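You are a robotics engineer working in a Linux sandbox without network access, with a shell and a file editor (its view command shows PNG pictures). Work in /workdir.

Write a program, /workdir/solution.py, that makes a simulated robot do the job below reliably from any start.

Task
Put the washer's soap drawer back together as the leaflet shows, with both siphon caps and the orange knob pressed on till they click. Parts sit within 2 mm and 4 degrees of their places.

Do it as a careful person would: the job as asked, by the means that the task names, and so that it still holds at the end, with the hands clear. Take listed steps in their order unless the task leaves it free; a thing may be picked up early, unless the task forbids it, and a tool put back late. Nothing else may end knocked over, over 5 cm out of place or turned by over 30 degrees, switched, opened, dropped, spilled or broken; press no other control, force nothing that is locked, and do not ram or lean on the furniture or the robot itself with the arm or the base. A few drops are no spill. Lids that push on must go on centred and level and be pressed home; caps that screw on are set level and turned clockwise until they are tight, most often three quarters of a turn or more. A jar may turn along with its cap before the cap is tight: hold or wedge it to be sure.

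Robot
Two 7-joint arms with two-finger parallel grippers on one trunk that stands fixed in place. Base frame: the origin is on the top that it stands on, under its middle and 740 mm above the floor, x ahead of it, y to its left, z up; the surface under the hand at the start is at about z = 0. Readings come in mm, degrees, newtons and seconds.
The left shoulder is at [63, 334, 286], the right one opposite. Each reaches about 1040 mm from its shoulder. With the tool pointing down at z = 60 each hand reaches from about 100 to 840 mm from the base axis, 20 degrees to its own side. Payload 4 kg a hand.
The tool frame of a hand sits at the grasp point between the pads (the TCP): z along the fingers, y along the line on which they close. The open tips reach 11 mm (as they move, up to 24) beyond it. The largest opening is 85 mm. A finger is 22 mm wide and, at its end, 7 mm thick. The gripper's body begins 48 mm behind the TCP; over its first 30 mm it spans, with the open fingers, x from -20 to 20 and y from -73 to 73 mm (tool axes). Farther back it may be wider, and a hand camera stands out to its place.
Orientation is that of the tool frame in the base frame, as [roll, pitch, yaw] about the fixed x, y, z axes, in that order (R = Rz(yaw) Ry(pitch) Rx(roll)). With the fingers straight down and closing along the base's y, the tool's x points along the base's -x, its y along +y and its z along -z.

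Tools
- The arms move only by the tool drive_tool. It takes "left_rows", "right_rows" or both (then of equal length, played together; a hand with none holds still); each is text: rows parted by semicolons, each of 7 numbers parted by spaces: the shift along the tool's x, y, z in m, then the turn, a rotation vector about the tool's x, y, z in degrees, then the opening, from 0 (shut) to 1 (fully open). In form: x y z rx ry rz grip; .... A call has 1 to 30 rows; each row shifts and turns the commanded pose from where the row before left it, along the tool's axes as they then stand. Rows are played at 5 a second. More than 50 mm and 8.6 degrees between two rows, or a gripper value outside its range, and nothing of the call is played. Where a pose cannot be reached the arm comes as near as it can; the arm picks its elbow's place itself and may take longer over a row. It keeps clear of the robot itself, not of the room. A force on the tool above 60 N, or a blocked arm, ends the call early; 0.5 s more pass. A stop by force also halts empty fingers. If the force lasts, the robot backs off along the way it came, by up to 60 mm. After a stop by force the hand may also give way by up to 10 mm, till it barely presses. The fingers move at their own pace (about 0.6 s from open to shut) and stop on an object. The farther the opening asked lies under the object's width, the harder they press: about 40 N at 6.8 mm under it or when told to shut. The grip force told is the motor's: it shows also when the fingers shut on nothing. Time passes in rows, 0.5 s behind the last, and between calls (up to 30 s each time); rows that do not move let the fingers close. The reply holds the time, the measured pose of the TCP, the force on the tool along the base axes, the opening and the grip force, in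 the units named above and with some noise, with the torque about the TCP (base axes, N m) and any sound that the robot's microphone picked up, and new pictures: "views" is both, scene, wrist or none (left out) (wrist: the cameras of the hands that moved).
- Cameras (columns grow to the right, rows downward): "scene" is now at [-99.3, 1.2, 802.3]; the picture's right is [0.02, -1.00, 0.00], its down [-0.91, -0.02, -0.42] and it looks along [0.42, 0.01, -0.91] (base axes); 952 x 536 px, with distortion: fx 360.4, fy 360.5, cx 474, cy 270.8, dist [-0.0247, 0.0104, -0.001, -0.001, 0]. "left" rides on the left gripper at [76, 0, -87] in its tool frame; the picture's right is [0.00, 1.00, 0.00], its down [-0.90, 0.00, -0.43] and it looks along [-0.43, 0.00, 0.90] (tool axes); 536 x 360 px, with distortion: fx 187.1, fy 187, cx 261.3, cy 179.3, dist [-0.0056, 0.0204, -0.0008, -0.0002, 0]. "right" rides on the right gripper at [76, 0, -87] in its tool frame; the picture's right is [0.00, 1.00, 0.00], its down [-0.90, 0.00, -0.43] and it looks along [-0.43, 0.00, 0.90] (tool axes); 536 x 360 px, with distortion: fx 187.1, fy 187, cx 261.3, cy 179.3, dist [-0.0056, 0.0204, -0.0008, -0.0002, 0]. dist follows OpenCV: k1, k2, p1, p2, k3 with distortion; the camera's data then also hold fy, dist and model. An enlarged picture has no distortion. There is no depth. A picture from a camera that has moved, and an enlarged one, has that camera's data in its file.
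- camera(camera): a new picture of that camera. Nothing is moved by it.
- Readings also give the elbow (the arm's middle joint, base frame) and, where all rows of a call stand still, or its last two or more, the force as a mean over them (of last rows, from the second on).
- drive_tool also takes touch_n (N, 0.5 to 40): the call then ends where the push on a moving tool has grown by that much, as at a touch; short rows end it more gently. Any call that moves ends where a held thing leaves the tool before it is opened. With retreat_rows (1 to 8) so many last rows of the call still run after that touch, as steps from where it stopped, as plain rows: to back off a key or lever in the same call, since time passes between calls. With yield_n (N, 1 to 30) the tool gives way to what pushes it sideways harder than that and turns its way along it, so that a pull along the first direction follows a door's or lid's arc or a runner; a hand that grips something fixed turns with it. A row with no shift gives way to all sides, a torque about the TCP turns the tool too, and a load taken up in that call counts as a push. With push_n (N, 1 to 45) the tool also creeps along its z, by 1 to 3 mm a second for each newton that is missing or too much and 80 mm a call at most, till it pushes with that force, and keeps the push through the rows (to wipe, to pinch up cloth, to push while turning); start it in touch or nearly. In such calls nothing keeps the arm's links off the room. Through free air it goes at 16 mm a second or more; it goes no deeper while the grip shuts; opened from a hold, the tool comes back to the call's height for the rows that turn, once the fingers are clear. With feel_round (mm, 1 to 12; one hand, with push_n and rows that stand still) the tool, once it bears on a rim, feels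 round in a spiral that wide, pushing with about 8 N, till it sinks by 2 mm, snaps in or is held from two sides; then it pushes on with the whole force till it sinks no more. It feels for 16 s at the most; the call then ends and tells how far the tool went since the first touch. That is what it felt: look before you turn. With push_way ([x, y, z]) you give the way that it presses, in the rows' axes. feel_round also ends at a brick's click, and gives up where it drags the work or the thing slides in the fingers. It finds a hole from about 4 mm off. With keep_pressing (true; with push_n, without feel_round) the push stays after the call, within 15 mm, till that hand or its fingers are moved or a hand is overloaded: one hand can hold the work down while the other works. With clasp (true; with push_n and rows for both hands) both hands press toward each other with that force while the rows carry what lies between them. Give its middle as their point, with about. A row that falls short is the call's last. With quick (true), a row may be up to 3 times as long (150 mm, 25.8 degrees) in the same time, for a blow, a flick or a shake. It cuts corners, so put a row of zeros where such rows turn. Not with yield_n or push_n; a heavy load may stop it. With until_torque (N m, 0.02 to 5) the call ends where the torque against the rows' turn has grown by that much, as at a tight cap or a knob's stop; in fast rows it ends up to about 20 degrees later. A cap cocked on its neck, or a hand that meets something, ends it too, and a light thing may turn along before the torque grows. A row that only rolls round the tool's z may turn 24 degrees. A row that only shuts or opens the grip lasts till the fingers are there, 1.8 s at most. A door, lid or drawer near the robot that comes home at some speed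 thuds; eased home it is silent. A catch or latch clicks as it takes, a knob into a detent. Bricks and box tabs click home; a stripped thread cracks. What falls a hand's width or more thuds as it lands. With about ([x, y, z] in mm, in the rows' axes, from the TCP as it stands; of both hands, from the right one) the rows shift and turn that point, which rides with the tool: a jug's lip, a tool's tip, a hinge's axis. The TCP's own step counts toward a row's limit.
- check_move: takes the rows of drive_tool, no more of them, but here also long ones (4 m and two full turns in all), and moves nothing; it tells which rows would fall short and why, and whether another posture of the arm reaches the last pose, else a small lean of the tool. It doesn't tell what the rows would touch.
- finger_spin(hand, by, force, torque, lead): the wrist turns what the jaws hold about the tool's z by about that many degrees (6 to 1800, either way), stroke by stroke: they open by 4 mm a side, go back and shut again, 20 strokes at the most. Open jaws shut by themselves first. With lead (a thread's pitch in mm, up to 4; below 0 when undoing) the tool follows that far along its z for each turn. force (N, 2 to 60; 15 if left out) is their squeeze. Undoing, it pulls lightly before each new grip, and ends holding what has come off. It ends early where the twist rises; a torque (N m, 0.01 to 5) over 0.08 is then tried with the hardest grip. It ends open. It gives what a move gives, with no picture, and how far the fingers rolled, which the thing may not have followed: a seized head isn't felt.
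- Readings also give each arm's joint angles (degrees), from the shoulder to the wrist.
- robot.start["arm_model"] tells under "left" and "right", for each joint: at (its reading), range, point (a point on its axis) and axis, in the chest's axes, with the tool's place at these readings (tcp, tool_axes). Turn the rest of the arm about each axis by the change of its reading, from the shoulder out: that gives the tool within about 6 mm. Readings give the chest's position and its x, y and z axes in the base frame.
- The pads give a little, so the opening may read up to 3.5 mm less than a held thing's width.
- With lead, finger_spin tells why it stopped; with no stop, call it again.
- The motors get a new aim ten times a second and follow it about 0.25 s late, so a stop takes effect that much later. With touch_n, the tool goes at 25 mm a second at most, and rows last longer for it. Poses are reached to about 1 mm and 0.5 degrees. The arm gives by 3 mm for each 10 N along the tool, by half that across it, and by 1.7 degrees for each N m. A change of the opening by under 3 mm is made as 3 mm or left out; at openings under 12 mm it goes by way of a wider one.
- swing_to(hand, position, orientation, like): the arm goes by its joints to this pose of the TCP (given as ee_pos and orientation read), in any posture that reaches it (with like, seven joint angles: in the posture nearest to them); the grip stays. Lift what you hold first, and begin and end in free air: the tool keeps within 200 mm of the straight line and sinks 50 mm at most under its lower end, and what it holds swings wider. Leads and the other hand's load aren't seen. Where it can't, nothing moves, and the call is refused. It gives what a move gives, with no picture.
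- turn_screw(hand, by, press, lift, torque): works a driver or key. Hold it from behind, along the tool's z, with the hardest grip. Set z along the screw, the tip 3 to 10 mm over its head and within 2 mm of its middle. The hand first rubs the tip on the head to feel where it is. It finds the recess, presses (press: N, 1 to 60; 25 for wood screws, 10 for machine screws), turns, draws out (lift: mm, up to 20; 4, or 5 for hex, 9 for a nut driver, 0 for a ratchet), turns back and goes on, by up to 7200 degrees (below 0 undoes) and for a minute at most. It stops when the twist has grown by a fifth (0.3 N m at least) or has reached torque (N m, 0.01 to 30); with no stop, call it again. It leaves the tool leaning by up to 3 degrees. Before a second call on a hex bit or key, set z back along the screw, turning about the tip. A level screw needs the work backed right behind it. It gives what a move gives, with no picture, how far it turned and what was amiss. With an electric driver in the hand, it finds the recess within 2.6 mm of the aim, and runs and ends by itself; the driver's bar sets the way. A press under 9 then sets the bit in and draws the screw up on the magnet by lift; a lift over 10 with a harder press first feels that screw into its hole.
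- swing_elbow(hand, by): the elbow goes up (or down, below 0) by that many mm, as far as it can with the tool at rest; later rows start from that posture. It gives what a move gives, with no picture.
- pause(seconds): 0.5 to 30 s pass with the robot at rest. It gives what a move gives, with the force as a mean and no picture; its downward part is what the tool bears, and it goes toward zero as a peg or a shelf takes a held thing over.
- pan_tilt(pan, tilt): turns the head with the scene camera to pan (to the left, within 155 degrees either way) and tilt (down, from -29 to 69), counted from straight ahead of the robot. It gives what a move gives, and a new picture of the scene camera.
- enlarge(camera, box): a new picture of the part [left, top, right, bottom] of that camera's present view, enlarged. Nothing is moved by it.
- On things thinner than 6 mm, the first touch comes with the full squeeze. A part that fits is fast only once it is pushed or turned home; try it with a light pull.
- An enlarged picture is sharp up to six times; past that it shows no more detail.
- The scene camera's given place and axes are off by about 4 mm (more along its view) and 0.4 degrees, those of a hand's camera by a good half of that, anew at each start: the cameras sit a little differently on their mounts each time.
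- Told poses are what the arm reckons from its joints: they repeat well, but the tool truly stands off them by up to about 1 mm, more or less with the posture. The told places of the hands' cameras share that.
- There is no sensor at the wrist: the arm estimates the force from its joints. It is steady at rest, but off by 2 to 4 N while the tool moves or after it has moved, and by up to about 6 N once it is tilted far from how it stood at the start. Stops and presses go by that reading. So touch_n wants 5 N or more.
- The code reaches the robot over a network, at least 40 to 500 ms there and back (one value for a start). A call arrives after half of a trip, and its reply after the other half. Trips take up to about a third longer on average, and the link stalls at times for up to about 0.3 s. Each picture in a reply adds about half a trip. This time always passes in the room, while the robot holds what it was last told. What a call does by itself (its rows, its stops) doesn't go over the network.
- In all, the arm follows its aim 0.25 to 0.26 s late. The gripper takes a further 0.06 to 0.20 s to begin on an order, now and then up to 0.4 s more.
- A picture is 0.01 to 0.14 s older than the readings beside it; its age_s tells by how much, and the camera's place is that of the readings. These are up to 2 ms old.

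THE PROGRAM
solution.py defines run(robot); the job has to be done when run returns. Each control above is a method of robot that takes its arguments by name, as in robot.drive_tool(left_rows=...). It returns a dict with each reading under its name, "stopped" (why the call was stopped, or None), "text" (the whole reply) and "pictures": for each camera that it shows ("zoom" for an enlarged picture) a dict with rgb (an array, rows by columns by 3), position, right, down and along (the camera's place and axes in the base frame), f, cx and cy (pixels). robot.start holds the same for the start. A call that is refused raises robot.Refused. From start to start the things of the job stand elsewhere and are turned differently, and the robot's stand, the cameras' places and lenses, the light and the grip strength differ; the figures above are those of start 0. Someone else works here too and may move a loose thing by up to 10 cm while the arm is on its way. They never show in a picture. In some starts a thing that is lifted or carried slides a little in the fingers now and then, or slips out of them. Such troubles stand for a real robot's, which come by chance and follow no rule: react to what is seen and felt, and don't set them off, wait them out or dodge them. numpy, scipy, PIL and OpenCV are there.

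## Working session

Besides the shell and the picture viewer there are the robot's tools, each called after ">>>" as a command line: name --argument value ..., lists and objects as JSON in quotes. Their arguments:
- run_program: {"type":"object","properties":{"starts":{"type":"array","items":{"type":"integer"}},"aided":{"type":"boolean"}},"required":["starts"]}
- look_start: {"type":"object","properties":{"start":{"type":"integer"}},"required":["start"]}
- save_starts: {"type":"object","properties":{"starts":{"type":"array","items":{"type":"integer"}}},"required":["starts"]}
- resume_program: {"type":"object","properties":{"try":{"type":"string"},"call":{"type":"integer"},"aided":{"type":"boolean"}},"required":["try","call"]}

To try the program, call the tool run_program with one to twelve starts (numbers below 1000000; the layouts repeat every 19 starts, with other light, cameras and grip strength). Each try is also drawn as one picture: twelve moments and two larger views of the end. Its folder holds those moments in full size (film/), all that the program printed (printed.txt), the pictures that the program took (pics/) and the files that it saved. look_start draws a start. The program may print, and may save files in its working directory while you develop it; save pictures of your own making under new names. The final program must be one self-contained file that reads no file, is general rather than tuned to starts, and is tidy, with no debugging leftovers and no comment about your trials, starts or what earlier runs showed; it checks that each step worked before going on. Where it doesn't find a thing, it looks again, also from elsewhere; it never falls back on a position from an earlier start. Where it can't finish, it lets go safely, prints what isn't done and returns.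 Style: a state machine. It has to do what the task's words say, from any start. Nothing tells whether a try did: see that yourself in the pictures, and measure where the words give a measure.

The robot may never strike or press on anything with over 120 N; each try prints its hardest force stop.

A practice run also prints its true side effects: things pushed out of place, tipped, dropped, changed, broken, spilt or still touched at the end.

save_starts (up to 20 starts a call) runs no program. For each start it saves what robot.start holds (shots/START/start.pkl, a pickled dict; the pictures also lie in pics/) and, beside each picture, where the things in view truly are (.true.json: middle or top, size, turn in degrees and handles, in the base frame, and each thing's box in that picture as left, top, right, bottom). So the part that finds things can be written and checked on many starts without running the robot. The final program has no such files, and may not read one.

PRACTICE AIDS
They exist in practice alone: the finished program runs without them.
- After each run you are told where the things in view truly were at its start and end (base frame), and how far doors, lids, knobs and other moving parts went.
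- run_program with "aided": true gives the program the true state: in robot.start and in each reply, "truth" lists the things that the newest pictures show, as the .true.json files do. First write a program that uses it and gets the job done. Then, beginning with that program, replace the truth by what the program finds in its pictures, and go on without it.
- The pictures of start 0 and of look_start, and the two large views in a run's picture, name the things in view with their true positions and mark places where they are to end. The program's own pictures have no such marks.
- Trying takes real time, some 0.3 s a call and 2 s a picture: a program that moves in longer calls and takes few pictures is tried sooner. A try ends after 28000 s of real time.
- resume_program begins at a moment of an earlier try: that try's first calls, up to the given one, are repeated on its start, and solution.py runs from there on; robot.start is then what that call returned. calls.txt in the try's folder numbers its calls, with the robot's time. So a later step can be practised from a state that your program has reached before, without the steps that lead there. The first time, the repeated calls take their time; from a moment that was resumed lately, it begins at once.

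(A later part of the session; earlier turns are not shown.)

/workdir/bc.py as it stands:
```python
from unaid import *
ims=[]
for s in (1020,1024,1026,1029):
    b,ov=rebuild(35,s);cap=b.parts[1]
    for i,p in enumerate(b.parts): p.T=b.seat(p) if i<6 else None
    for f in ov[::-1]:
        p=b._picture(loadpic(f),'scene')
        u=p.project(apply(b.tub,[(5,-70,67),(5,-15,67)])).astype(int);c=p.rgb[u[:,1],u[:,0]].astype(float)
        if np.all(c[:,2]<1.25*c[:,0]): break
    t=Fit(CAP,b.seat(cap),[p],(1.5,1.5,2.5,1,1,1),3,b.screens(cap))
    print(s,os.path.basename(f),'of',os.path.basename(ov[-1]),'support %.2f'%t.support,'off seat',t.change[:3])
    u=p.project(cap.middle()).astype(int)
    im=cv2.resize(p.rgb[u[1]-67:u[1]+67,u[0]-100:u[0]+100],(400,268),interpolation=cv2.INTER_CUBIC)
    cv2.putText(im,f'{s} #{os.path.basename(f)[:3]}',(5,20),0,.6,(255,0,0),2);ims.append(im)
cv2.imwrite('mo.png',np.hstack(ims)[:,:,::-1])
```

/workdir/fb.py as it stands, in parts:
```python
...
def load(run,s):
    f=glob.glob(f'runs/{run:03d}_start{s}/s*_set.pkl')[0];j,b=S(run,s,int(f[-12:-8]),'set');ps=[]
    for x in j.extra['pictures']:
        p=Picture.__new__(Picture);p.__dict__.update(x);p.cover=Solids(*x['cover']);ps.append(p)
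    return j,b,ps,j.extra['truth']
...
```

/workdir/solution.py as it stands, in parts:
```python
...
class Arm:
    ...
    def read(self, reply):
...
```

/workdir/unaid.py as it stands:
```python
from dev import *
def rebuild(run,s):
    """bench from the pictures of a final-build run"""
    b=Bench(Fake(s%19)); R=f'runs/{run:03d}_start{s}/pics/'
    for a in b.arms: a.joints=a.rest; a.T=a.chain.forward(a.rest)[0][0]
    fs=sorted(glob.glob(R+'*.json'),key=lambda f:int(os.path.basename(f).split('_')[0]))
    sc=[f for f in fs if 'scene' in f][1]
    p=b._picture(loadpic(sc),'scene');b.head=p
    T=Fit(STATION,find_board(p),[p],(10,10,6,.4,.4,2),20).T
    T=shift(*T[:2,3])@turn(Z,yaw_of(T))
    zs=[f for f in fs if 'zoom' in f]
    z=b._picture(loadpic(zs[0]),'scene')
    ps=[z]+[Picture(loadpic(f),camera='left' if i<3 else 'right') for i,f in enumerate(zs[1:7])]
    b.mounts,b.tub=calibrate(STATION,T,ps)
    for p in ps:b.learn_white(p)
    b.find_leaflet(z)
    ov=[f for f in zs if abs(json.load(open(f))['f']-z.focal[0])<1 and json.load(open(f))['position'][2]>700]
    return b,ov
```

View /workdir/mo.png

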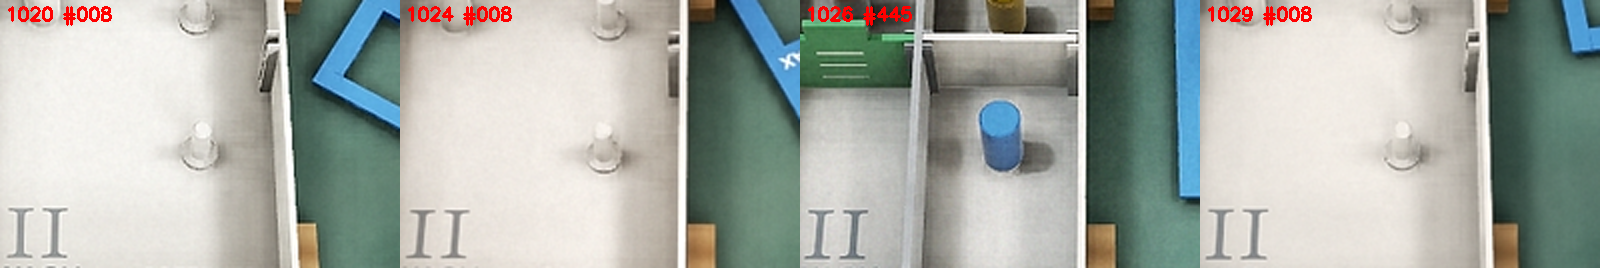

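```bash
cd /workdir && python3 - <<'EOF'
s=open('bc.py').read()
s=s.replace("cap=b.parts[1]\n","""cap=b.parts[1]
    f0=json.load(open(ov[0]))['f']
    ov=[f for f in sorted(glob.glob(f'runs/035_start{s}/pics/*_zoom.json')) if abs(json.load(open(f))['f']/f0-1)<.05 and json.load(open(f))['position'][2]>700]
""")
open('bc.py','w').write(s)
EOF
python3 bc.py; md5sum solution.py
```

```text
1020 431_zoom.json of 483_zoom.json support 0.87 off seat [ 0.39 -0.48  0.62]
1024 547_zoom.json of 608_zoom.json support 0.84 off seat [0.18 0.36 0.21]
1026 445_zoom.json of 504_zoom.json support 0.86 off seat [ 0.19 -0.03  0.54]
1029 535_zoom.json of 599_zoom.json support 0.87 off seat [ 0.36 -0.27  1.08]
62bd6a36a451a5fc537e8ff79a1c67df  solution.py
```

View /workdir/mo.png

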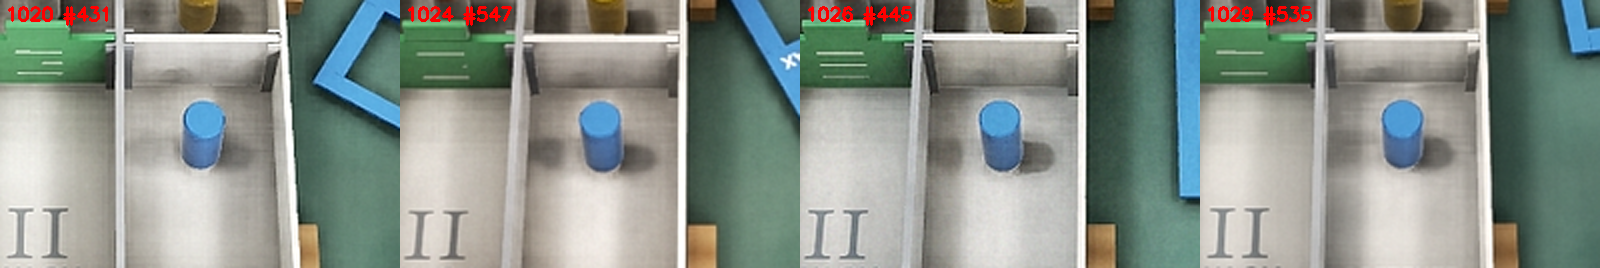

